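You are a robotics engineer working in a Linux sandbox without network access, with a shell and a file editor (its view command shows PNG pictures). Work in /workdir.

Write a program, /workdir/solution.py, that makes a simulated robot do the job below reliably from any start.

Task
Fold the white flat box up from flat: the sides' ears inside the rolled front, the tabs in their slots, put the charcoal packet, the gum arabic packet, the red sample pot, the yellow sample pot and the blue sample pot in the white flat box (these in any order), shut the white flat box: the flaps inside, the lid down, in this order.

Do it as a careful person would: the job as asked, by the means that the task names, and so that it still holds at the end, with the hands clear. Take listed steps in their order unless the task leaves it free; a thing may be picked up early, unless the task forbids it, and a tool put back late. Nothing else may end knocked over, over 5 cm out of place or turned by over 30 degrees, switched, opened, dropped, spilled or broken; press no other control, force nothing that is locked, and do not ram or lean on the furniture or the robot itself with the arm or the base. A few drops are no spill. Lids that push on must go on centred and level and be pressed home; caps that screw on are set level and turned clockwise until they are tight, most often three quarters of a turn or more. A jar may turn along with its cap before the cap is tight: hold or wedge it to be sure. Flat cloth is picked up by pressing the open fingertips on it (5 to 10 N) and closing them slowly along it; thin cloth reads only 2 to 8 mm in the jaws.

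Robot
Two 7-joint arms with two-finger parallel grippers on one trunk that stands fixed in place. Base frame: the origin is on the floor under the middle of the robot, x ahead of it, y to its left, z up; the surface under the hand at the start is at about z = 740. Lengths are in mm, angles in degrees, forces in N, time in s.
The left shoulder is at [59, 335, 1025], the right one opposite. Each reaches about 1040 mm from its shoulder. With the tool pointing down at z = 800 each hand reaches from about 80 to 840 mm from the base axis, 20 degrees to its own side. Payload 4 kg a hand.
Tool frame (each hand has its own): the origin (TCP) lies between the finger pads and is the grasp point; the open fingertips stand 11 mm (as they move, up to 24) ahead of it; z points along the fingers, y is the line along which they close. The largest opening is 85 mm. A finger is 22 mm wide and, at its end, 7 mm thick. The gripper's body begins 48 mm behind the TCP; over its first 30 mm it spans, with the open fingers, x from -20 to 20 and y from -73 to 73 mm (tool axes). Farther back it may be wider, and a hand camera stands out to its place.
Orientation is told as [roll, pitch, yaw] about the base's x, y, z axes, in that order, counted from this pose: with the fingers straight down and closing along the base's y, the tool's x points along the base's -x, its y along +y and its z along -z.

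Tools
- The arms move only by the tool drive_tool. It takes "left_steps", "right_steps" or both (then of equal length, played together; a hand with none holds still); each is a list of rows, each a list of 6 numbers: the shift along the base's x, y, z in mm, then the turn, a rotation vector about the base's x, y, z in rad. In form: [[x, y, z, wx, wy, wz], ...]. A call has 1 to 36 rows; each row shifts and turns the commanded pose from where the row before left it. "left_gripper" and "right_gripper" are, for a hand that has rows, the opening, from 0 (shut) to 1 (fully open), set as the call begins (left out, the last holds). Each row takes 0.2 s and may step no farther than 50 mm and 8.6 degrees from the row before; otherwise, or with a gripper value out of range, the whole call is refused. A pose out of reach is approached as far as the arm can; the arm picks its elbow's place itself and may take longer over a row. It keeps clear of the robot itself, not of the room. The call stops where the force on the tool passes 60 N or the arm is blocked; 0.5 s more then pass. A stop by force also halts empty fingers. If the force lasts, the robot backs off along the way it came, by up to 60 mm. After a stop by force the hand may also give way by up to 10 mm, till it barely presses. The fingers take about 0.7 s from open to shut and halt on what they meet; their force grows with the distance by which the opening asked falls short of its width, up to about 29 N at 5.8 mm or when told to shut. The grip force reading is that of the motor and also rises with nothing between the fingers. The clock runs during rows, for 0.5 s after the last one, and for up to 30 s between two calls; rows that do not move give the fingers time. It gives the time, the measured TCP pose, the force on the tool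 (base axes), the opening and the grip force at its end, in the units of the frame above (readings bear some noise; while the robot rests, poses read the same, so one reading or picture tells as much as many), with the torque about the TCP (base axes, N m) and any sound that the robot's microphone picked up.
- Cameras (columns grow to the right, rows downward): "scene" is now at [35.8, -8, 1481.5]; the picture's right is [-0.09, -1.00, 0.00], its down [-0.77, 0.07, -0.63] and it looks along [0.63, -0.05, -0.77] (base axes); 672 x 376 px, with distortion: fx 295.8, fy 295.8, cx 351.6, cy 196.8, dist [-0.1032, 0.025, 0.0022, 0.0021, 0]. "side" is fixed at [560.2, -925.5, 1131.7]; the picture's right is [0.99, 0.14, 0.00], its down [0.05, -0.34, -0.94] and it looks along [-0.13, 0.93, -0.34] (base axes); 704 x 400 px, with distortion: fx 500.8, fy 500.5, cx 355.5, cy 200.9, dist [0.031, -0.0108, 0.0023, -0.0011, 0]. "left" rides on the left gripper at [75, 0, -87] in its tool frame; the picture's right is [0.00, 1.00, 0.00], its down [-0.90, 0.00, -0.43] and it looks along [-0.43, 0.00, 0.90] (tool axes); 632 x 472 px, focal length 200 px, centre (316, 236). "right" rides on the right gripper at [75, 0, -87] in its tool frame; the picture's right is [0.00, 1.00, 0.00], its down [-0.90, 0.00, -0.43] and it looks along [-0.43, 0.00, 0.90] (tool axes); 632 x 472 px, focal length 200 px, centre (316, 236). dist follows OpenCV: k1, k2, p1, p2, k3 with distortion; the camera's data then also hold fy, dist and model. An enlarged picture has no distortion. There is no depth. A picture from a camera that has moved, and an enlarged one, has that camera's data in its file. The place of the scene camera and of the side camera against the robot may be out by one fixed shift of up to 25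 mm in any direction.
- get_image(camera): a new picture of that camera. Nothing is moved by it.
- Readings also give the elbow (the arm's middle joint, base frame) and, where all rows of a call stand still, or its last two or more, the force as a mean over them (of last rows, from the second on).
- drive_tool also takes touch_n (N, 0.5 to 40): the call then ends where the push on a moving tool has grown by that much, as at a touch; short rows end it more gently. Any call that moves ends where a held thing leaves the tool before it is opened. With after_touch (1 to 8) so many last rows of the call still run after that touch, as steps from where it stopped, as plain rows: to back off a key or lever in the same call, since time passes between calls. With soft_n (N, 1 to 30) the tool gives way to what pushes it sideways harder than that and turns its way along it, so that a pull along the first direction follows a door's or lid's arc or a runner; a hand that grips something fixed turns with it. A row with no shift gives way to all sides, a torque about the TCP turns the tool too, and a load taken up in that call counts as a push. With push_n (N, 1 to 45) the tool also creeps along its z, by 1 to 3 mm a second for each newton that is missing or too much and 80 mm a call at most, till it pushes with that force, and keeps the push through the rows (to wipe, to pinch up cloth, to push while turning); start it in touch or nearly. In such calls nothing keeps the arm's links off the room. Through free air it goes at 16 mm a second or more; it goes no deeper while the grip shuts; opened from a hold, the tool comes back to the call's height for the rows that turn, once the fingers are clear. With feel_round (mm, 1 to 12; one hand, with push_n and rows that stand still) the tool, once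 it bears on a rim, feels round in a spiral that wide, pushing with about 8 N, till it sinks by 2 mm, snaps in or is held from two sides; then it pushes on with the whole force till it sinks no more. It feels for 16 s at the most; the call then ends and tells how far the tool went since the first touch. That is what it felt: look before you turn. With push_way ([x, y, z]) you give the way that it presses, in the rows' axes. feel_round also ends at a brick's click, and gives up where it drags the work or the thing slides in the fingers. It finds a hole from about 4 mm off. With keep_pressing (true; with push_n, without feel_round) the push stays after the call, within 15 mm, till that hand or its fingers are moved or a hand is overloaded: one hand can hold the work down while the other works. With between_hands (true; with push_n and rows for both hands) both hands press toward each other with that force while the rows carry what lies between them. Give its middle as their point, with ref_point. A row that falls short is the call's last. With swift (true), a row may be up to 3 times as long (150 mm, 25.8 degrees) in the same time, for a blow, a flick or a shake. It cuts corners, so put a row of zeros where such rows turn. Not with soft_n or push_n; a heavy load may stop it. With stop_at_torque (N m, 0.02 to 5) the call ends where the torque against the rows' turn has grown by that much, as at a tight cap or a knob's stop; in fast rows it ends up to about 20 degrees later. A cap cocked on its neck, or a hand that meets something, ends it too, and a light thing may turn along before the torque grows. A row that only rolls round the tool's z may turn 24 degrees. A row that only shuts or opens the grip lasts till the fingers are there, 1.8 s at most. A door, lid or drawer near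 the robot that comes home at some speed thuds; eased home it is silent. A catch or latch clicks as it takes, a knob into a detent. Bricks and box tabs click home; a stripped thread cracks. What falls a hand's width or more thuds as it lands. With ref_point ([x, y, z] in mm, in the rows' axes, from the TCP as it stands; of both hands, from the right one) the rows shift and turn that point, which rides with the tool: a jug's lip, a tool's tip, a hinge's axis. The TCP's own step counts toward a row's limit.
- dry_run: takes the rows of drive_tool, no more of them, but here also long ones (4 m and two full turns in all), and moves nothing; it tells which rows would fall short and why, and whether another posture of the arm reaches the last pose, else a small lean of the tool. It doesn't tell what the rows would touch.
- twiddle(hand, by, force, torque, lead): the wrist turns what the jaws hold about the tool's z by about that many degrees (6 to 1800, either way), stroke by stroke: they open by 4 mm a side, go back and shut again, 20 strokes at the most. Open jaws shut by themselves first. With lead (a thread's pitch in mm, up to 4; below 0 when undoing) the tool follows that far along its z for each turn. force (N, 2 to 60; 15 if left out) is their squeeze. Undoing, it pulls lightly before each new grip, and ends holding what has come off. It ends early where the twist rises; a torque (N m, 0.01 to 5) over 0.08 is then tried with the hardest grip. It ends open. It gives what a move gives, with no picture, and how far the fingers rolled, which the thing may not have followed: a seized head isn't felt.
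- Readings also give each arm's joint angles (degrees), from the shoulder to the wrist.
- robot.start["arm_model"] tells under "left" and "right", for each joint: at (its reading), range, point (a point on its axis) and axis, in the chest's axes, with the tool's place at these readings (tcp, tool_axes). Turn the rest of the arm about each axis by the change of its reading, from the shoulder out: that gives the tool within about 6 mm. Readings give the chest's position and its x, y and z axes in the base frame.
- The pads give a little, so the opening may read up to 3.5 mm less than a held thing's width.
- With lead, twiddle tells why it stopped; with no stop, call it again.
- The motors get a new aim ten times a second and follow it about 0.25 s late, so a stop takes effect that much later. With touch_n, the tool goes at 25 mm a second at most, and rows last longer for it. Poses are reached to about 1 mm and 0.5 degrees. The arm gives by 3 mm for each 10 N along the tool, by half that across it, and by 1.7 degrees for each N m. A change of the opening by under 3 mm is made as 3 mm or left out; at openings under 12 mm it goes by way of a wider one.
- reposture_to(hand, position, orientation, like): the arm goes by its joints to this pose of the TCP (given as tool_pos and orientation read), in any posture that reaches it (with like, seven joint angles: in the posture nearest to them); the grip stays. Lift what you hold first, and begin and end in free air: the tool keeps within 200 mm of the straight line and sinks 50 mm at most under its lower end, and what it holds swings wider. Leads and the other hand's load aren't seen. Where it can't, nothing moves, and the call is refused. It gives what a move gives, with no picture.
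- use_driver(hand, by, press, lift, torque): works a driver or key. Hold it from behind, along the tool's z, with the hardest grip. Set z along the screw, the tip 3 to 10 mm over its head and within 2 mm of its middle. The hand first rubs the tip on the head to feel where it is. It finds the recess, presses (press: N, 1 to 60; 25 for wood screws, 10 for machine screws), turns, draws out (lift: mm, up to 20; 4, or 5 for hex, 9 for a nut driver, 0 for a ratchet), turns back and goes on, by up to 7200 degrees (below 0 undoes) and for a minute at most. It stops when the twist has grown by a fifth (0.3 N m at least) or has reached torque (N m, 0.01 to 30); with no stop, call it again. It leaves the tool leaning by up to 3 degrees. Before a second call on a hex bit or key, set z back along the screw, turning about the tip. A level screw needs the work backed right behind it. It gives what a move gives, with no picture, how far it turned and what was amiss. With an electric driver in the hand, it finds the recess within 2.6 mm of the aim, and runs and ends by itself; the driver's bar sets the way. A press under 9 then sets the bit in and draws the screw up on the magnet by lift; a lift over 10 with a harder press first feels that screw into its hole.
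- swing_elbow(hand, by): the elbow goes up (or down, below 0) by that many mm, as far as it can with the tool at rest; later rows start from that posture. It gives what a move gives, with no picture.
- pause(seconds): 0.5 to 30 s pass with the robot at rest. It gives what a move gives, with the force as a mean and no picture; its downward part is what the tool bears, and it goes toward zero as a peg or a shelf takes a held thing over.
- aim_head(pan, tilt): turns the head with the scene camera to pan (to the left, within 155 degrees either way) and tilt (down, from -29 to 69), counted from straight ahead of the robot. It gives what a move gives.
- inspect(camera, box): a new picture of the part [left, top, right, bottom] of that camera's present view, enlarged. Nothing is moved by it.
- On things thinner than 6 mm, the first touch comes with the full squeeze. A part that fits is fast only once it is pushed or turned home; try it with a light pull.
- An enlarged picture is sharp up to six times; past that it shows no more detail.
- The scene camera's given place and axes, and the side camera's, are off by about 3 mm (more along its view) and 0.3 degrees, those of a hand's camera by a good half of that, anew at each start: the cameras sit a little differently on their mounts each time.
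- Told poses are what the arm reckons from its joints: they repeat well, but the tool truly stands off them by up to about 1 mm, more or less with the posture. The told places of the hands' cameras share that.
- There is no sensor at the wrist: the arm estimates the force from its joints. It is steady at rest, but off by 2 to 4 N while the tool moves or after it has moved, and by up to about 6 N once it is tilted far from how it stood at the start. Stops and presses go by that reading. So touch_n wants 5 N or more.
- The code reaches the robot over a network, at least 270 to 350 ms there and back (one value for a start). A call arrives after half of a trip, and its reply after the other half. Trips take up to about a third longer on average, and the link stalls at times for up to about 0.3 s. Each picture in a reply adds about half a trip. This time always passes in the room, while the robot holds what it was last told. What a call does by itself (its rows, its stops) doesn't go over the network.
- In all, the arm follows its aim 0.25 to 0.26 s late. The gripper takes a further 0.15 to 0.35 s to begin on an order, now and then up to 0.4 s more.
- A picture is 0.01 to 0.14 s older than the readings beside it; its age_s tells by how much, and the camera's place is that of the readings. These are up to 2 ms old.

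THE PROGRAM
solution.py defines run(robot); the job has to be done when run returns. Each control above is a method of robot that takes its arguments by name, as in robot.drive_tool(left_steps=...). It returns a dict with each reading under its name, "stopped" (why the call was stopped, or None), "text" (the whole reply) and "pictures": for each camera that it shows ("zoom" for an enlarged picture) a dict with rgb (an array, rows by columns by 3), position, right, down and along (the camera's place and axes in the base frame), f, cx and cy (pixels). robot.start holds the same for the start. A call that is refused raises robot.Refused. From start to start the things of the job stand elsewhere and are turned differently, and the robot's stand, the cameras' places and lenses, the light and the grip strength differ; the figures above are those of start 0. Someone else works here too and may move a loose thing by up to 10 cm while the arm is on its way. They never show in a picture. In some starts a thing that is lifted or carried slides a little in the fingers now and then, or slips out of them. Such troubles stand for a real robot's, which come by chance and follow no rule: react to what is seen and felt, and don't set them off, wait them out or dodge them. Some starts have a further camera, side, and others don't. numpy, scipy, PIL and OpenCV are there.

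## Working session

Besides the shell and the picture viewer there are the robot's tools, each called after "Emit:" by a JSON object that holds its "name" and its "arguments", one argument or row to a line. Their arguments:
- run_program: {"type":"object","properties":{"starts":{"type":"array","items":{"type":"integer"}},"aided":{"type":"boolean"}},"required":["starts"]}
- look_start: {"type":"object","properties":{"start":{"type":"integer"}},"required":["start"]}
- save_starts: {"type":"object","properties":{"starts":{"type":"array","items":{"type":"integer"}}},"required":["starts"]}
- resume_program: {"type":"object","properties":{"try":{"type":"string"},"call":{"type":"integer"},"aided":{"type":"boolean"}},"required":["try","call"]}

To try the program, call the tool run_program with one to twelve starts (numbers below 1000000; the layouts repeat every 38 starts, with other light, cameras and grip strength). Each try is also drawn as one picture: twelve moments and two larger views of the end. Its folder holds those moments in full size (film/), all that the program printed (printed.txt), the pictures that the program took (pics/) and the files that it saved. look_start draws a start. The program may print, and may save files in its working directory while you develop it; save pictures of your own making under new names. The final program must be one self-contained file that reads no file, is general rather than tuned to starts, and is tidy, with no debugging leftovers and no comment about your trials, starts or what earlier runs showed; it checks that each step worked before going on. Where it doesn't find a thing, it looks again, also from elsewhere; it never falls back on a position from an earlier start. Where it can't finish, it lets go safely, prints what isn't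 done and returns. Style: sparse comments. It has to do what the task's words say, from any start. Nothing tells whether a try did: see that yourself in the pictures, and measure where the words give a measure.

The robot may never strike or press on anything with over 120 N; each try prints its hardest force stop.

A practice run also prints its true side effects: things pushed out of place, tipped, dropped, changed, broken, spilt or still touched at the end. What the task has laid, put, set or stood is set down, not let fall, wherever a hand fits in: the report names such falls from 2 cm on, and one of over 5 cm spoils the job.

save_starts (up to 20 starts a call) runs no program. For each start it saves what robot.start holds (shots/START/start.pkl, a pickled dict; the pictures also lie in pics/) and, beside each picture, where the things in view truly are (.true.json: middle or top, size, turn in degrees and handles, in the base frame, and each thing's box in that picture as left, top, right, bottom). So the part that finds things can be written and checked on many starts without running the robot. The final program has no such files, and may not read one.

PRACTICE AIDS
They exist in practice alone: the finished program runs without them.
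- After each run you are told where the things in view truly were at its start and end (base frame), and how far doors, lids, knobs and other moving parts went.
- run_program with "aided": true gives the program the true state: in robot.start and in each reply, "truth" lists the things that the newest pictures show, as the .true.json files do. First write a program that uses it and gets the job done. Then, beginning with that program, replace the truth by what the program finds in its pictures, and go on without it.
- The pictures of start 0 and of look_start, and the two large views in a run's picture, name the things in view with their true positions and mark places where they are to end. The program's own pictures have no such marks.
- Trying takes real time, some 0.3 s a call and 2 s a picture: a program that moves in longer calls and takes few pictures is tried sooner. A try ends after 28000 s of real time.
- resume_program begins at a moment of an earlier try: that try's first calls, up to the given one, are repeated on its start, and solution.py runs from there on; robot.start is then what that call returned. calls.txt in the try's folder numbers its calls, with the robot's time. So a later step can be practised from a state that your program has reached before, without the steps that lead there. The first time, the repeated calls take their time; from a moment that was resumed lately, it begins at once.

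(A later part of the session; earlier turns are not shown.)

```bash
cd /workdir; for s in 36 25 30; do echo "=== $s"; awk '/roll the front/{f=1} f{print; n++} n>21{exit}' runs/044_start$s/printed.txt | sed 's/ Nbe=[-0-9]*//; s/ Fbe=[-0-9]*//' | cut -c1-130; done
```

```text
=== 36
[100 t192] roll the front and click its tabs home (547 44 -5) front=1 top=60 inner=1 Ns=82 Nfe=82 Fs=82 Ffe=87 j7 (-21 47) elb (34
     #101 l e(0 0 0) F(0 1 1) w54.5 front=1 top=60 inner=1 Ns=82 Nfe=82 Fs=82 Ffe=87
     #102 l e(0 0 1) F(1 1 0) w54.5 front=1 top=60 inner=1 Ns=82 Nfe=82 Fs=82 Ffe=87
     #103 l e(0 -2 1) F(1 -4 0) w2.8 front=1 top=79 inner=6 Ns=82 Nfe=82 Fs=82 Ffe=87
     #104 l e(-0 -0 -3) F(2 -3 -6) w2.8 front=38 top=62 inner=4 Ns=82 Nfe=82 Fs=82 Ffe=87
     #105 l e(1 0 1) F(1 -1 1) w85.3 front=16 top=61 inner=2 Ns=82 Nfe=82 Fs=82 Ffe=87
     #106 l e(1 1 0) F(3 4 1) w85.3 front=47 top=61 inner=2 Ns=82 Nfe=82 Fs=82 Ffe=87
     #107 l e(1 2 2) F(4 5 5) w85.3 front=87 top=57 inner=1 Ns=80 Nfe=95 Fs=82 Ffe=93
     #108 l e(0 1 1) F(5 4 3) w42.4 front=89 top=57 inner=1 Ns=81 Nfe=97 Fs=82 Ffe=96
     #109 l e(0 0 3) F(-0 4 6) w37.9 front=91 top=72 inner=11 Ns=86 Nfe=102 Fs=86 Ffe=99
     #110 l e(1 1 4) F(-0 3 7) w32.3 front=91 top=98 inner=13 Ns=92 Nfe=95 Fs=92 Ffe=95
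     #111 l e(1 2 7) F(-2 4 11) w26.0 front=91 top=99 inner=34 Ns=92 Nfe=93 Fs=92 Ffe=93
     #112 l e(2 2 7) F(1 -0 -1) w26.0 front=90 top=99 inner=48 Ns=92 Nfe=92 Fs=92 Ffe=92
     #113 l e(2 2 5) F(2 4 8) w26.0 front=90 top=99 inner=49 Ns=92 Nfe=92 Fs=92 Ffe=92
     #114 l e(3 2 5) F(2 4 8) w26.0 front=90 top=99 inner=55 Ns=92 Nfe=91 Fs=92 Ffe=92
     #115 l e(3 0 5) F(2 2 8) w24.4 front=90 top=98 inner=60 Ns=91 Nfe=90 Fs=91 Ffe=90
     #116 l e(3 -1 5) F(0 0 9) w22.0 front=89 top=93 inner=68 Ns=90 Nfe=90 Fs=90 Ffe=90
     #117 l e(2 -7 6) F(1 -6 8) w20.4 front=89 top=87 inner=77 Ns=89 Nfe=90 Fs=90 Ffe=90
     #118 l e(2 -6 6) F(1 -0 1) w34.4 front=89 top=74 inner=97 Ns=89 Nfe=90 Fs=89 Ffe=90
     #119 l e(-0 0 -0) F(2 -0 -1) w34.4 front=89 top=74 inner=97 Ns=89 Nfe=90 Fs=89
   look 121 (547.9 44.7 -4.7) err (0.9 -0.3 0.3) share 0.56 0.2s
   front 88 (true 89)
=== 25
[109 t201] roll the front and click its tabs home (512 -38 0) front=1 top=62 inner=1 Ns=84 Nfe=82 Fs=82 Ffe=88 j7 (-40 35) elb (34
     #110 l e(-0 -0 -0) F(1 0 -1) w54.0 front=1 top=62 inner=1 Ns=84 Nfe=82 Fs=82 Ffe=88
     #111 l e(0 -0 -1) F(-2 2 -1) w54.0 front=1 top=62 inner=1 Ns=84 Nfe=82 Fs=82 Ffe=88
     #112 l e(0 -2 0) F(-1 -1 -0) w2.8 front=1 top=79 inner=5 Ns=84 Nfe=82 Fs=82 Ffe=88
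     #113 l e(-0 -1 -3) F(0 -0 -6) w2.8 front=39 top=62 inner=4 Ns=84 Nfe=82 Fs=82 Ffe=88
     #114 l e(-0 -1 0) F(-1 -0 -2) w85.2 front=16 top=62 inner=2 Ns=84 Nfe=82 Fs=82 Ffe=88
     #115 l e(0 0 -1) F(-0 3 -6) w85.2 front=47 top=62 inner=2 Ns=84 Nfe=82 Fs=82 Ffe=88
     #116 l e(-0 1 1) F(-1 5 -1) w85.2 front=88 top=59 inner=1 Ns=82 Nfe=95 Fs=82 Ffe=95
     #117 l e(-1 0 0) F(0 1 -1) w42.4 front=89 top=58 inner=1 Ns=82 Nfe=96 Fs=82 Ffe=96
     #118 l e(-0 4 6) F(0 5 0) w38.4 front=91 top=62 inner=6 Ns=84 Nfe=100 Fs=84 Ffe=100
     #119 l e(-0 0 -0) F(-2 4 0) w38.8 front=91 top=81 inner=8 Ns=88 Nfe=98 Fs=88 Ffe=98
     #120 l e(0 -0 2) F(-3 5 6) w32.8 front=91 top=98 inner=15 Ns=92 Nfe=95 Fs=92 Ffe=95
     #121 l e(1 1 4) F(-3 6 12) w24.4 front=91 top=99 inner=40 Ns=92 Nfe=93 Fs=92 Ffe=93
     #122 l e(2 1 4) F(0 -2 0) w28.0 front=90 top=98 inner=48 Ns=92 Nfe=92 Fs=92 Ffe=92
     #123 l e(2 2 4) F(-0 0 5) w25.6 front=90 top=99 inner=51 Ns=92 Nfe=91 Fs=92 Ffe=91
     #124 l e(2 2 4) F(2 0 -1) w26.0 front=90 top=99 inner=56 Ns=92 Nfe=90 Fs=92 Ffe=91
     #125 l e(2 2 4) F(3 4 4) w26.0 front=90 top=99 inner=56 Ns=92 Nfe=90 Fs=92 Ffe=90
     #126 l e(2 1 4) F(0 3 7) w23.2 front=89 top=97 inner=63 Ns=91 Nfe=90 Fs=91 Ffe=90
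     #127 l e(2 -1 4) F(1 0 5) w21.6 front=89 top=90 inner=72 Ns=90 Nfe=90 Fs=90 Ffe=90
     #128 l e(1 -7 5) F(3 -8 4) w18.8 front=89 top=82 inner=85 Ns=90 Nfe=90 Fs=90 Ffe=90
     #129 l e(2 -7 5) F(0 0 -1) w34.0 front=89 top=71 inner=103 Ns=90 Nfe=90 Fs=89 Ffe=90
     #130 l e(-0 0 0) F(0 1 -2) w34.0 front=89 top=71 inner=103 Ns=90 Fs=89 Ffe=90
=== 30
[109 t234] roll the front and click its tabs home (587 151 2) front=1 top=60 inner=1 Ns=81 Nfe=83 Fs=82 Ffe=86 j7 (-13 62) elb (33
     #110 l e(0 1 1) F(0 1 0) w54.3 front=1 top=60 inner=1 Ns=81 Nfe=83 Fs=82 Ffe=86
     #111 l e(0 0 0) F(1 0 2) w54.3 front=1 top=60 inner=1 Ns=81 Nfe=83 Fs=82 Ffe=86
     #112 l e(-0 -1 1) F(1 -4 0) w3.2 top=79 inner=6 Ns=81 Nfe=83 Fs=82 Ffe=86
     #113 l e(0 -0 -3) F(2 -3 -6) w2.7 front=38 top=62 inner=4 Ns=81 Nfe=83 Fs=82 Ffe=86
     #114 l e(-0 0 0) F(1 -2 0) w84.8 front=17 top=61 inner=2 Ns=81 Nfe=83 Fs=82 Ffe=86
     #115 l e(-0 1 0) F(0 2 -2) w85.3 front=47 top=61 inner=1 Ns=81 Nfe=83 Fs=82 Ffe=86
     #116 l e(0 3 2) F(-1 5 1) w85.3 front=87 top=58 inner=1 Ns=81 Nfe=94 Fs=82 Ffe=93
     #117 l e(0 1 1) F(-0 1 1) w42.4 front=89 top=57 inner=1 Ns=82 Nfe=96 Fs=82 Ffe=96
     #118 l e(-1 2 1) F(0 2 5) w36.7 front=91 top=78 inner=9 Ns=87 Nfe=99 Fs=87 Ffe=99
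     #119 l e(-0 0 3) F(2 2 1) w32.7 front=91 top=98 inner=13 Ns=91 Nfe=93 Fs=91 Ffe=93
     #120 l e(0 0 2) F(-0 2 5) w32.7 front=91 top=98 inner=14 Ns=91 Nfe=93 Fs=91 Ffe=93
     #121 l e(1 1 2) F(-1 4 7) w26.7 front=91 top=98 inner=40 Ns=91 Nfe=92 Fs=91 Ffe=92
     #122 l e(2 2 4) F(-2 2 1) w25.7 front=90 top=99 inner=51 Ns=91 Nfe=92 Fs=91 Ffe=92
     #123 l e(2 3 4) F(-1 4 6) w25.7 front=90 top=99 inner=51 Ns=91 Nfe=91 Fs=91 Ffe=91
     #124 l e(2 3 4) F(1 6 8) w25.1 front=90 top=99 inner=57 Ns=91 Nfe=91 Fs=91 Ffe=91
     #125 l e(2 0 5) F(1 3 8) w24.3 front=90 top=98 inner=59 Ns=91 Nfe=90 Fs=91 Ffe=90
     #126 l e(2 -1 5) F(2 0 9) w23.2 front=89 top=97 inner=62 Ns=91 Nfe=90 Fs=91 Ffe=90
     #127 l e(2 -8 6) F(3 -8 7) w22.7 front=89 top=96 inner=63 Ns=91 Nfe=90 Fs=91 Ffe=90
     #128 l e(3 -9 6) F(2 -2 -0) w34.3 front=89 top=97 inner=54 Ns=91 Nfe=90 Fs=91 Ffe=90
     #129 l e(-0 1 1) F(1 0 0) w34.0 front=52 top=62 inner=35 Ns=81 Nfe=87 Fs=82
   look 131 (587.7 151.5 2.1) err (-0.3 0.5 0.1) share 0.30 0.3s
```

```bash
cd /workdir; ls; ls src runs | tail -70; wc -l src/*.py
```

```text
__pycache__
dev
geo.py
m0.png
m1.png
pics
runs
shots
solution.py
src
start0
t.png
runs:
003_start0
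004_start0
005_start0
006_start0
007_start0
008_start0
009_start0
010_start2
011_start2
012_start2
013_start2
014_start2
015_start15
015_start2
016_start15
017_start15
017_start2
017_start36
018_start36
019_start36
020_start36
021_start36
022_start36
023_start36
024_start15
024_start2
024_start36
025_start15
025_start36
026_start36
027_start36
028_start36
029_start36
030_start15
030_start36
031_start36
032_start15
032_start36
033_start36
034_start36
035_start36
036_start36
037_start36
038_start36
039_start36
040_start36
041_start36
042_start36
043_start36
044_start25
044_start30
044_start36

src:
a_base.py
b_see.py
c_arms.py
d_sight.py
e_plan.py
f_job.py
mk.sh
z_dev.py
  160 src/a_base.py
  244 src/b_see.py
  118 src/c_arms.py
  119 src/d_sight.py
   77 src/e_plan.py
  568 src/f_job.py
   95 src/z_dev.py
 1381 total
```

```bash
cd /workdir; cat src/a_base.py src/b_see.py src/c_arms.py
```

```text
"""Folds a die-cut mailer box up from flat, packs it and shuts it.

Box frame: origin under the middle of the box's floor, Y toward the rolled
front (the robot's left), X across the box (away from the robot), z up.
"""
import re
from collections import namedtuple

import cv2
import numpy as np
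from scipy.optimize import least_squares
from scipy.spatial.transform import Rotation

TABLE = 740.0
CARD = 2.8
UP = np.array([0.0, 0.0, 1.0])
DOWNWARD = np.diag([-1.0, 1.0, -1.0])
HANDS = ('left', 'right')
SHOULDER = {'left': np.array([59.0, 335.0, 1025.0]), 'right': np.array([59.0, -335.0, 1025.0])}
WRIST = 310.0
REACH = 712.0


class Failed(Exception):
    pass


class Blocked(Failed):
    pass


class Slipped(Failed):
    pass


def vec(*values):
    return np.array(values, float)


def sind(angle):
    return np.sin(np.radians(angle))


def cosd(angle):
    return np.cos(np.radians(angle))


def turn(axis, angle):
    return cv2.Rodrigues(np.radians(angle) * np.asarray(axis, float))[0]


def rx(angle):
    return turn((1, 0, 0), angle)


def ry(angle):
    return turn((0, 1, 0), angle)


def rz(angle):
    return turn(UP, angle)


def lean(toward, angle):
    return turn(np.cross(UP, toward), angle)


def tip_ahead(width):
    """How far the fingertips stand ahead of the TCP at this opening."""
    return np.sqrt(57.15 ** 2 - (width / 2 - 5.6) ** 2) - 33.2


def both_sides(half):
    return half + [(-x, y) for x, y in reversed(half)]


def make_panels():
    """name: (parent, a point of its crease, the way out from the crease, flat outline)."""
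    panels = {
        'floor': (None, None, None, both_sides([(89, 76.5), (89, -76.5)])),
        'front': ('floor', (0, 76.5), (0, 1), both_sides([(89, 127.6), (89, 76.5)])),
        'top': ('front', (0, 127.6), (0, 1), both_sides([(86, 134.6), (86, 127.6)])),
        'inner': ('top', (0, 134.6), (0, 1),
                  both_sides([(31, 183), (33, 186), (64, 186), (66, 183), (84.5, 183), (84.5, 134.6)])),
        'back': ('floor', (0, -76.5), (0, -1), both_sides([(89, -76.5), (89, -127.5)])),
        'lid': ('back', (0, -127.5), (0, -1), both_sides([(84.5, -127.5), (84.5, -270.6)])),
        'flap': ('lid', (0, -270.6), (0, -1), both_sides([(80, -270.6), (69, -313)])),
    }
    side = [(89, 73.2), (140.3, 73.2), (140.3, -73.2), (89, -73.2)]
    ear = [(92, 73.2), (92, 131.2), (129, 131.2), (139, 111), (139, 73.2)]
    wing = [(84.5, -133), (94, -138), (105, -146), (116, -158), (124, -170), (128, -181), (128, -248), (84.5, -264)]
    for name, sx in (('near', -1), ('far', 1)):
        panels[name + ' side'] = ('floor', (sx * 89, 0), (sx, 0), np.array(side) * (sx, 1))
        panels[name + ' wing'] = ('lid', (sx * 84.5, 0), (sx, 0), np.array(wing) * (sx, 1))
        for end, sy in (('front', 1), ('back', -1)):
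            panels[f'{name} {end} ear'] = (name + ' side', (0, sy * 73.2), (0, sy), np.array(ear) * (sx, sy))
    return {name: (*rest, np.array(outline, float)) for name, (*rest, outline) in panels.items()}


PANELS = make_panels()

# size and label: length, width (, height); rim: colour round the label; slot: x, y and the
# hand's yaw in the box; pinch: the fingertips' height over the thing's foot
Good = namedtuple('Good', 'hand size label rim slot pinch')
GOODS = {
    'gum arabic packet': Good('right', (62, 40, 20), (56, 32), 'dark', (44, -32, 90), 7),
    'charcoal packet': Good('right', (100, 34, 18), (90, 27), 'dark', (-25, 26, 180), 6),
    'blue sample pot': Good('left', (41, 41, 31), (23.5, 23.5), 'blue', (-55, -26.5, 180), 17),
    'red sample pot': Good('left', (41, 41, 31), (23.5, 23.5), 'red', (-6, -26.5, 180), 17),
    'yellow sample pot': Good('left', (41, 41, 31), (23.5, 23.5), 'yellow', (55, 24.5, 180), 21),
}
BOARD = 8.0
BOARD_SIZE = {'left': (240, 100), 'right': (240, 120)}


class Frame:
    """An upright frame on the table."""

    def __init__(self, x, y, yaw):
        self.place = vec(x, y, yaw)
        self.origin = vec(x, y, TABLE)
        self.axes = rz(yaw)

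    def point(self, x, y, z=0.0):
        return self.origin + self.axes @ vec(x, y, z)

    def local(self, point):
        return (point - self.origin) @ self.axes

    def pose(self, x, y, z, attitude, width=0.0, finger=0):
        """The TCP's pose that puts the fingertips' middle (or one finger's inner edge) at a point."""
        axes = self.axes @ attitude @ DOWNWARD
        return self.point(x, y, z) - axes @ vec(0, finger * width / 2, tip_ahead(width)), axes

    def tip(self, pose, width=0.0, finger=0):
        return self.local(pose[0] + pose[1] @ vec(0, finger * width / 2, tip_ahead(width)))


class Box(Frame):
    """The box's place and the angles of its creases."""

    def __init__(self, x, y, yaw, angles=None):
        super().__init__(x, y, yaw)
        self.angles = dict(angles or {})

    def bent(self, angles):
        return Box(*self.place, {**self.angles, **angles})

    def placements(self):
        """Each panel's rotation and shift, from flat coordinates on its mid-plane to the base frame."""
        placed = {}
        for name, (parent, crease, out, _) in PANELS.items():
            if parent is None:
                placed[name] = self.axes, self.point(0, 0, CARD / 2)
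                continue
            axes, shift = placed[parent]
            bend = turn((out[1], -out[0], 0), self.angles.get(name, 0.0))
            pivot = vec(*crease, 0)
            placed[name] = axes @ bend, shift + axes @ (pivot - bend @ pivot)
        return placed


def dense(outline, spacing, inset=0.0):
    """Points along a closed outline, and the number of the edge that each lies on."""
    points, edges = [], []
    for k, (a, b) in enumerate(zip(outline, np.roll(outline, -1, 0))):
        length = np.linalg.norm(b - a)
        if length > 2 * inset:
            along = np.linspace(inset, length - inset, int((length - 2 * inset) / spacing) + 2)
            points.append(a + np.outer(along / length, b - a))
            edges += [k] * len(along)
    return np.concatenate(points), np.array(edges)


class Map:
    """A grid of cells on a level plane."""

    def __init__(self, middle, half, cell=2.0, z=TABLE):
        self.cell = cell
        self.corner = np.asarray(middle[:2], float) - half
        self.shape = tuple(int(2 * h / cell) + 1 for h in np.broadcast_to(half, 2))
        xy = self.corner + cell * np.stack(np.indices(self.shape), -1)
        self.points = np.dstack([xy, np.full(self.shape, z)])

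    def fill(self, polygons):
        mask = np.zeros(self.shape, np.uint8)
        for polygon in polygons:
            cells = np.clip((polygon - self.corner) / self.cell, -4000, 4000)
            cv2.fillPoly(mask, [np.round(cells[:, ::-1] * 16).astype(np.int32)], 1, shift=4)
        return mask

    def read(self, layer, xy):
        cells = np.clip(np.round((xy - self.corner) / self.cell).astype(int), 0, np.array(self.shape) - 1)
        return layer[cells[..., 0], cells[..., 1]]

    def grown(self, mask, by):
        size = 2 * int(abs(by) / self.cell + 0.5) + 1
        disc = cv2.getStructuringElement(cv2.MORPH_ELLIPSE, (size, size))
        return (cv2.dilate if by > 0 else cv2.erode)(mask, disc)


class View:
    """One picture, its camera, and the balls that stand for the arms in it."""

    def __init__(self, camera, picture, balls, error):
        self.camera, self.picture, self.balls = camera, picture, balls
        self.rgb = np.asarray(picture['rgb'], np.float32)
        self.error = error
        self.eye, self.axes = self.mounted(error)

    def mounted(self, error):
        axes = np.column_stack([self.picture[k] for k in ('right', 'down', 'along')])
        return self.picture['position'] + axes @ error[:3], axes @ cv2.Rodrigues(np.radians(error[3:]))[0]

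    def pixels(self, points):
        seen = (points - self.eye) @ self.axes
        depth = np.maximum(seen[..., 2], 1e-3)
        x, y = np.clip(seen[..., 0] / depth, -2, 2), np.clip(seen[..., 1] / depth, -2, 2)
        lens = self.picture
        if lens.get('dist') is not None:
            k1, k2, p1, p2, k3 = lens['dist'][:5]
            r2 = x * x + y * y
            gain = 1 + r2 * (k1 + r2 * (k2 + r2 * k3))
            x, y = x * gain + 2 * p1 * x * y + p2 * (r2 + 2 * x * x), y * gain + p1 * (r2 + 2 * y * y) + 2 * p2 * x * y
        return np.stack([lens['cx'] + lens['f'] * x, lens['cy'] + lens.get('fy', lens['f']) * y], -1)

    def colours(self, points):
        """The colours at a grid of points; black outside the picture."""
        uv = (self.pixels(points) - 0.5).astype(np.float32)
        return cv2.remap(self.rgb, uv[..., 0], uv[..., 1], cv2.INTER_LINEAR)

    def shows(self, points):
        uv = self.pixels(points)
        inside = ((uv > 2) & (uv < np.array(self.rgb.shape[1::-1]) - 2)).all(-1)
        rays = (points - self.eye).astype(np.float32)
        rays /= np.linalg.norm(rays, axis=-1, keepdims=True)
        to_balls = self.balls[:, :3] - self.eye
        tangent = np.sqrt(np.maximum((to_balls ** 2).sum(1) - self.balls[:, 3] ** 2, 1))
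        return inside & (rays @ (to_balls / tangent[:, None]).T.astype(np.float32) < 1).all(-1)

    def cast(self, points, eye=None):
        """Where the lines of sight through these points meet the table."""
        eye = self.eye if eye is None else eye
        return eye[:2] + (points[..., :2] - eye[:2]) * (eye[2] - TABLE) / np.maximum(eye[2] - points[..., 2:], 1)

    def faces(self, box):
        """For each panel, the outline of its face toward the camera: flat, and cast on the table."""
        faces = {}
        for name, (axes, shift) in box.placements().items():
            outline = PANELS[name][3]
            flat = np.c_[outline, np.full(len(outline), np.sign((self.eye - shift) @ axes[:, 2]) * CARD / 2)]
            faces[name] = flat, self.cast(flat @ axes.T + shift)
        return faces

    def silhouette(self, box, grid):
        return grid.fill([cast for _, cast in self.faces(box).values()])

    def spread(self, grid):
        self.grid = grid
        self.map = self.colours(grid.points)
        self.open = self.shows(grid.points)

    def match(self, box, turns):
        """The place where the box's silhouette best covers what is white."""
        blue = self.map[..., 2]
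        low, high = np.percentile(blue[self.open], (45, 95))
        white = np.clip(3 * (blue - low) / (high - low + 1) - 1, -1, 1) * self.open
        white = np.pad(white[::2, ::2], 40).astype(np.float32)
        best = (-np.inf, box)
        for by in turns:
            turned = Box(*box.place + (0, 0, by), box.angles)
            corners = np.concatenate([cast for _, cast in self.faces(turned).values()])
            low, high = corners.min(0), corners.max(0)
            patch = Map((low + high) / 2, (high - low) / 2 + 24, 2 * self.grid.cell)
            mask = self.silhouette(turned, patch)
            scores = cv2.matchTemplate(white, (2.0 * mask - patch.grown(mask, 24)).astype(np.float32), cv2.TM_CCORR)
            cell = np.array(np.unravel_index(scores.argmax(), scores.shape)) - 40
            if scores.max() > best[0]:
                shift = self.grid.corner + cell * patch.cell - patch.corner
                best = scores.max(), Box(*turned.place + (*shift, 0), box.angles)
        return best[1]

    def learn_colours(self, box):
        """Samples card and wood round the box; False where too little of either shows."""
        mask = self.silhouette(box, self.grid)
        card = self.map[self.open & (self.grid.grown(mask, -6) > 0)]
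        wood = self.map[self.open & (self.grid.grown(mask, 40) > self.grid.grown(mask, 10))]
        if min(len(card), len(wood)) < 200:
            return False
        self.dark = 0.3 * np.percentile(wood[:, 0], 70)
        self.card_tint, self.wood_tint = (np.percentile(c[:, 2] / (c[:, 0] + 1), q) for c, q in ((card, 65), (wood, 40)))
        self.level = np.percentile(wood[:, 0], 60)
        return self.card_tint > self.wood_tint + 0.08

    def whiteness(self, rgb):
        """About 1 on card and 0 on wood, whatever the shade."""
        return (rgb[..., 2] / (rgb[..., 0] + 1) - self.wood_tint) / (self.card_tint - self.wood_tint)

    def evidence(self, table):
        """The map as +1 on card, -1 on wood and 0 where neither can be told."""
        x = self.grid.points[..., 0]
        known = self.open & (self.map[..., 0] > self.dark) & (x > table[0]) & (x < table[1])
        return np.clip(4 * (self.whiteness(self.map) - 0.4), -1, 1) * known

    def edges(self, box, search):
        """Finds the silhouette's edges near where the model has them."""
        grid, faces, placed = self.grid, self.faces(box), box.placements()
        mask = grid.fill([cast for _, cast in faces.values()])
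        names, flats, spots, normals = [], [], [], []
        for name, (flat, cast) in faces.items():
            points, edge = dense(flat, 6.0, 4.0)
            run = np.roll(cast, -1, 0) - cast
            way = np.sign(cv2.contourArea(cast.astype(np.float32), True))
            normal = way * run[:, ::-1] * (1, -1) / (np.linalg.norm(run, axis=1, keepdims=True) + 1e-6)
            names += [name] * len(points)
            flats.append(points)
            spots.append(self.cast(points @ placed[name][0].T + placed[name][1]))
            normals.append(normal[edge])
        names, flats, spots, normals = np.array(names), np.vstack(flats), np.vstack(spots), np.vstack(normals)
        outer = grid.read(mask, spots - 5 * normals) > 0
        for out in (4, 8, 12):
            outer &= grid.read(mask, spots + out * normals) == 0
        outer &= grid.read(self.open, spots - 4 * normals) & grid.read(self.open, spots + 4 * normals)
        names, flats, spots, normals = names[outer], flats[outer], spots[outer], normals[outer]
        if not outer.any():
            return Edges(self, names, flats, np.zeros((0, 3)), normals, normals)

        steps = np.arange(-search - 4, search + 4.1, 0.5)
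        lines = spots[:, None] + steps[:, None] * normals[:, None]
        along = normals[:, None, ::-1] * (1, -1)
        rgb = np.mean([self.colours(np.dstack([lines + side * along, np.full(lines.shape[:2], TABLE)]))
                       for side in (-2, -1, 0, 1, 2)], 0)
        contrast = (rgb[..., 2] - self.wood_tint * rgb[..., 0]) / (self.level * (self.card_tint - self.wood_tint))
        offsets = np.arange(-8, 9)
        drop = cv2.filter2D(contrast.astype(np.float32), -1, (-offsets * np.exp(-offsets ** 2 / 12.5) / 6.1)[None])
        peak = drop[:, 8:-8].argmax(1) + 8
        rows = np.arange(len(peak))
        before, at, after = (drop[rows, peak + k] for k in (-1, 0, 1))
        good = (at > 0.1) & (at >= before) & (at >= after)
        good &= (self.whiteness(rgb[rows, peak - 7]) > 0.3) & (self.whiteness(rgb[rows, peak + 8]) < 0.45)
        found = steps[peak] + 0.25 * (before - after) / np.minimum(before - 2 * at + after, -1e-6)
        rays = (np.c_[spots + found[:, None] * normals, np.full(len(spots), TABLE)] - self.eye) @ self.axes
        return Edges(self, names[good], flats[good], rays[good], normals[good], normals)

    def label(self, good, middle, half, foot):
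        """The middle and yaw of a thing's white label, if it stands at the height foot; None if it is not seen."""
        grid = Map(middle, half, 1.0 if half > 90 else 0.5, TABLE + foot + good.size[2])
        rgb = self.colours(grid.points)
        white = cv2.GaussianBlur(rgb.min(-1), (0, 0), 0.6 / grid.cell)
        roundish = good.label[0] == good.label[1]
        best = (0.2, None)
        for level in np.linspace(0.25, 0.9, 9) * white.max():
            outlines, nesting = cv2.findContours((white > level).astype(np.uint8), cv2.RETR_CCOMP, cv2.CHAIN_APPROX_NONE)
            for outline, (*_, parent) in zip(outlines, nesting[0] if outlines else []):
                if parent >= 0 or len(outline) * grid.cell < 2 * good.label[1]:
                    continue
                hull = cv2.convexHull(grid.corner.astype(np.float32) + grid.cell * outline[:, 0, ::-1].astype(np.float32))
                centre, (length, width), yaw = cv2.minAreaRect(hull)
                if length < width:
                    length, width, yaw = width, length, yaw + 90
                fill = cv2.contourArea(hull) / (length * width + 1e-6)
                misfit = max(np.abs(vec(length, width) + grid.cell - good.label).max() / good.label[1],
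                             2 * abs(fill - (0.79 if roundish else 0.97)))
                if misfit < best[0] and self.rimmed(good, Frame(*centre, yaw), grid.points[0, 0, 2]):
                    if roundish:
                        moments = cv2.moments(hull - np.float32(centre))
                        centre = centre + vec(moments['m10'], moments['m01']) / moments['m00']
                    best = misfit, (vec(*centre, grid.points[0, 0, 2]), yaw)
        return best[1]

    def rimmed(self, good, frame, z):
        """Whether what lies round a label has the colour of this thing."""
        def ring(by):
            if good.label[0] == good.label[1]:
                xy = np.array([(cosd(a), sind(a)) for a in range(0, 360, 10)]) * (good.label[0] / 2 + 1.4 * by)
            else:
                xy = dense(np.array(both_sides([(1, 1), (1, -1)])) * good.label / 2, 4)[0]
                xy = xy * (1 + 2 * by / np.array(good.label))
            return self.colours((np.c_[xy, np.full(len(xy), z - TABLE)] @ frame.axes.T + frame.origin)[None])[0]

        red, green, blue = (np.minimum(ring(2), ring(3.5)) / (np.percentile(ring(-3), 75, axis=0) + 1)).T
        return {'red': (green < 0.55 * red) & (blue < 0.55 * red),
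                'yellow': (green >= 0.55 * red) & (green < 1.15 * red) & (blue < 0.52 * green),
                'blue': (blue > 1.3 * green) & (blue > 1.5 * red),
                'dark': red < 0.66}[good.rim].mean() > 0.6


class Edges:
    """Points of the model's outline, and the lines of sight on which a view shows them."""

    def __init__(self, view, names, flats, rays, normals, sought):
        self.view, self.flats, self.rays, self.normals, self.sought = view, flats, rays, normals, sought
        self.groups = {name: names == name for name in set(names)}

    def misses(self, placed, error):
        eye, axes = self.view.mounted(error)
        points = np.zeros_like(self.flats)
        for name, rows in self.groups.items():
            points[rows] = self.flats[rows] @ placed[name][0].T + placed[name][1]
        return ((self.view.cast(eye + self.rays @ axes.T, eye) - self.view.cast(points, eye)) * self.normals).sum(1)


def softened(misses):
    return np.sign(misses) * np.sqrt(np.log1p(misses ** 2))


class Arms:
    """Moves the hands along ways of poses; a pose is the TCP's place and the tool's axes."""

    def __init__(self, robot):
        self.robot = robot
        self.now = robot.start
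        self.aim = {hand: self.measured(hand) for hand in HANDS}

    def call(self, control, **arguments):
        try:
            reply = getattr(self.robot, control)(**arguments)
        except self.robot.Refused as refusal:
            raise Blocked(f'{control} was refused: {refusal}')
        if 'left_tool_pos' in reply:
            self.now = reply
        return reply

    def measured(self, hand):
        axes = Rotation.from_euler('xyz', self.now[hand + '_orientation'], degrees=True).as_matrix()
        return np.array(self.now[hand + '_tool_pos'], float), axes @ DOWNWARD

    def force(self, hand):
        return np.array(self.now[hand + '_contact_force'], float)

    def width(self, hand):
        return self.now[hand + '_grip_width']

    def sync(self, hand):
        """Counts later moves from where the hand truly is, which takes its lag out of them."""
        self.aim[hand] = self.measured(hand)

    @staticmethod
    def row(start, end):
        return np.r_[end[0] - start[0], Rotation.from_matrix(end[1] @ start[1].T).as_rotvec()]

    def subdivide(self, ways, step, swing):
        paths = {hand: [self.aim[hand]] for hand in ways}
        for k in range(max(map(len, ways.values()))):
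            legs = {hand: self.row(paths[hand][-1], way[min(k, len(way) - 1)]) for hand, way in ways.items()}
            count = int(np.ceil(max(max(np.linalg.norm(leg[:3]) / step, np.degrees(np.linalg.norm(leg[3:])) / swing, 1)
                                    for leg in legs.values()) - 1e-6))
            for hand, leg in legs.items():
                place, axes = paths[hand][-1]
                paths[hand] += [(place + leg[:3] * part, Rotation.from_rotvec(leg[3:] * part).as_matrix() @ axes)
                                for part in np.arange(1, count + 1) / count]
        return {hand: path[1:] for hand, path in paths.items()}

    def drive(self, ways, grips, step=30, swing=8, wait=0, carrying=False, **options):
        ways = {hand: way if isinstance(way, list) else [way] for hand, way in ways.items()}
        paths = self.subdivide({hand: way + way[-1:] * wait for hand, way in ways.items()}, step, swing)
        options.update({hand + '_gripper': min(grip / 85, 1.0) for hand, grip in grips.items() if grip is not None})
        while any(paths.values()):
            for hand, path in paths.items():
                poses = [self.aim[hand]] + path[:36]
                options[hand + '_steps'] = [self.row(*pair).round(5).tolist() for pair in zip(poses, poses[1:])]
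                self.aim[hand] = poses[-1]
            reply = self.call('drive_tool', **options)
            stop, done = reply['stopped'], 36
            for hand in paths:
                if stop or 'push_n' in options or np.linalg.norm(self.measured(hand)[0] - self.aim[hand][0]) > 14:
                    self.sync(hand)
            if stop and 'left the tool' in stop:
                if carrying:
                    raise Slipped('it slipped out of the fingers')
                row = re.search(r'row (\d+)', stop)
                done = int(row.group(1)) - 1 if row else 36
            elif stop and 'touch_n' in options:
                break
            elif stop:
                raise Blocked(stop)
            paths = {hand: path[done:] for hand, path in paths.items()}
            if stop:
                paths = self.subdivide(paths, step * 1.01, swing * 1.01)
        return reply

    def go(self, hand, way, grip=None, **options):
        return self.drive({hand: way}, {hand: grip}, **options)

    def both(self, left, right, grips=(None, None), **options):
        return self.drive({'left': left, 'right': right}, dict(zip(HANDS, grips)), **options)

    def grip(self, hand, width, wait=2):
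        return self.go(hand, self.aim[hand], width, wait=wait)

    def raised(self, hand, by):
        place, axes = self.aim[hand]
        return place + UP * by, axes

    def repose(self, hand, pose):
        """Goes to a pose by the joints, with the elbow outward and the wrist far from its stops."""
        place, axes = pose
        outward = 1 if hand == 'left' else -1
        bearing = outward * np.degrees(np.arctan2(*(place - axes[:, 2] * WRIST - SHOULDER[hand])[1::-1]))
        yaw = (outward * np.degrees(np.arctan2(-axes[1, 0], -axes[0, 0])) + 45) % 360 - 45
        orientation = Rotation.from_matrix(axes @ DOWNWARD).as_euler('xyz', degrees=True)
        self.call('reposture_to', hand=hand, position=place.tolist(), orientation=orientation.tolist(),
                  like=[-bearing - 28, 40, -42, 80, 25, 66, float(np.clip(158 + bearing - yaw, -170, 170))])
        self.sync(hand)

    def balls(self, camera):
        """Balls (x, y, z, radius) that cover what a camera may see of the arms."""
        covers = []
        for hand in HANDS:
            (place, axes), width = self.measured(hand), self.width(hand)
            parts = [(0, side * (width / 2 + 7), tip_ahead(width) - z, 16) for side in (-1, 1) for z in (8, 24, 40)]
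            parts += [(0, side * (0.3 * width + 26), -45, 22) for side in (-1, 1)]
            parts += [(0, y, -68, 24) for y in (-42, 0, 42)]
            if hand != camera:
                parts += [(0, 0, z, 50) for z in range(-100, -330, -35)]
                parts += [(80, 0, -100, 32), (45, 0, -135, 40), (-55, 0, -110, 32)]
                elbow = np.array(self.now[hand + '_elbow'], float)
                links = np.r_[np.linspace(SHOULDER[hand], elbow, 11), np.linspace(elbow, place - axes[:, 2] * WRIST, 9)]
                covers.append(np.c_[links, np.full(len(links), 60)])
            parts = np.array(parts, float)
            covers.append(np.c_[place + parts[:, :3] @ axes.T, parts[:, 3]])
        return np.vstack(covers)
```

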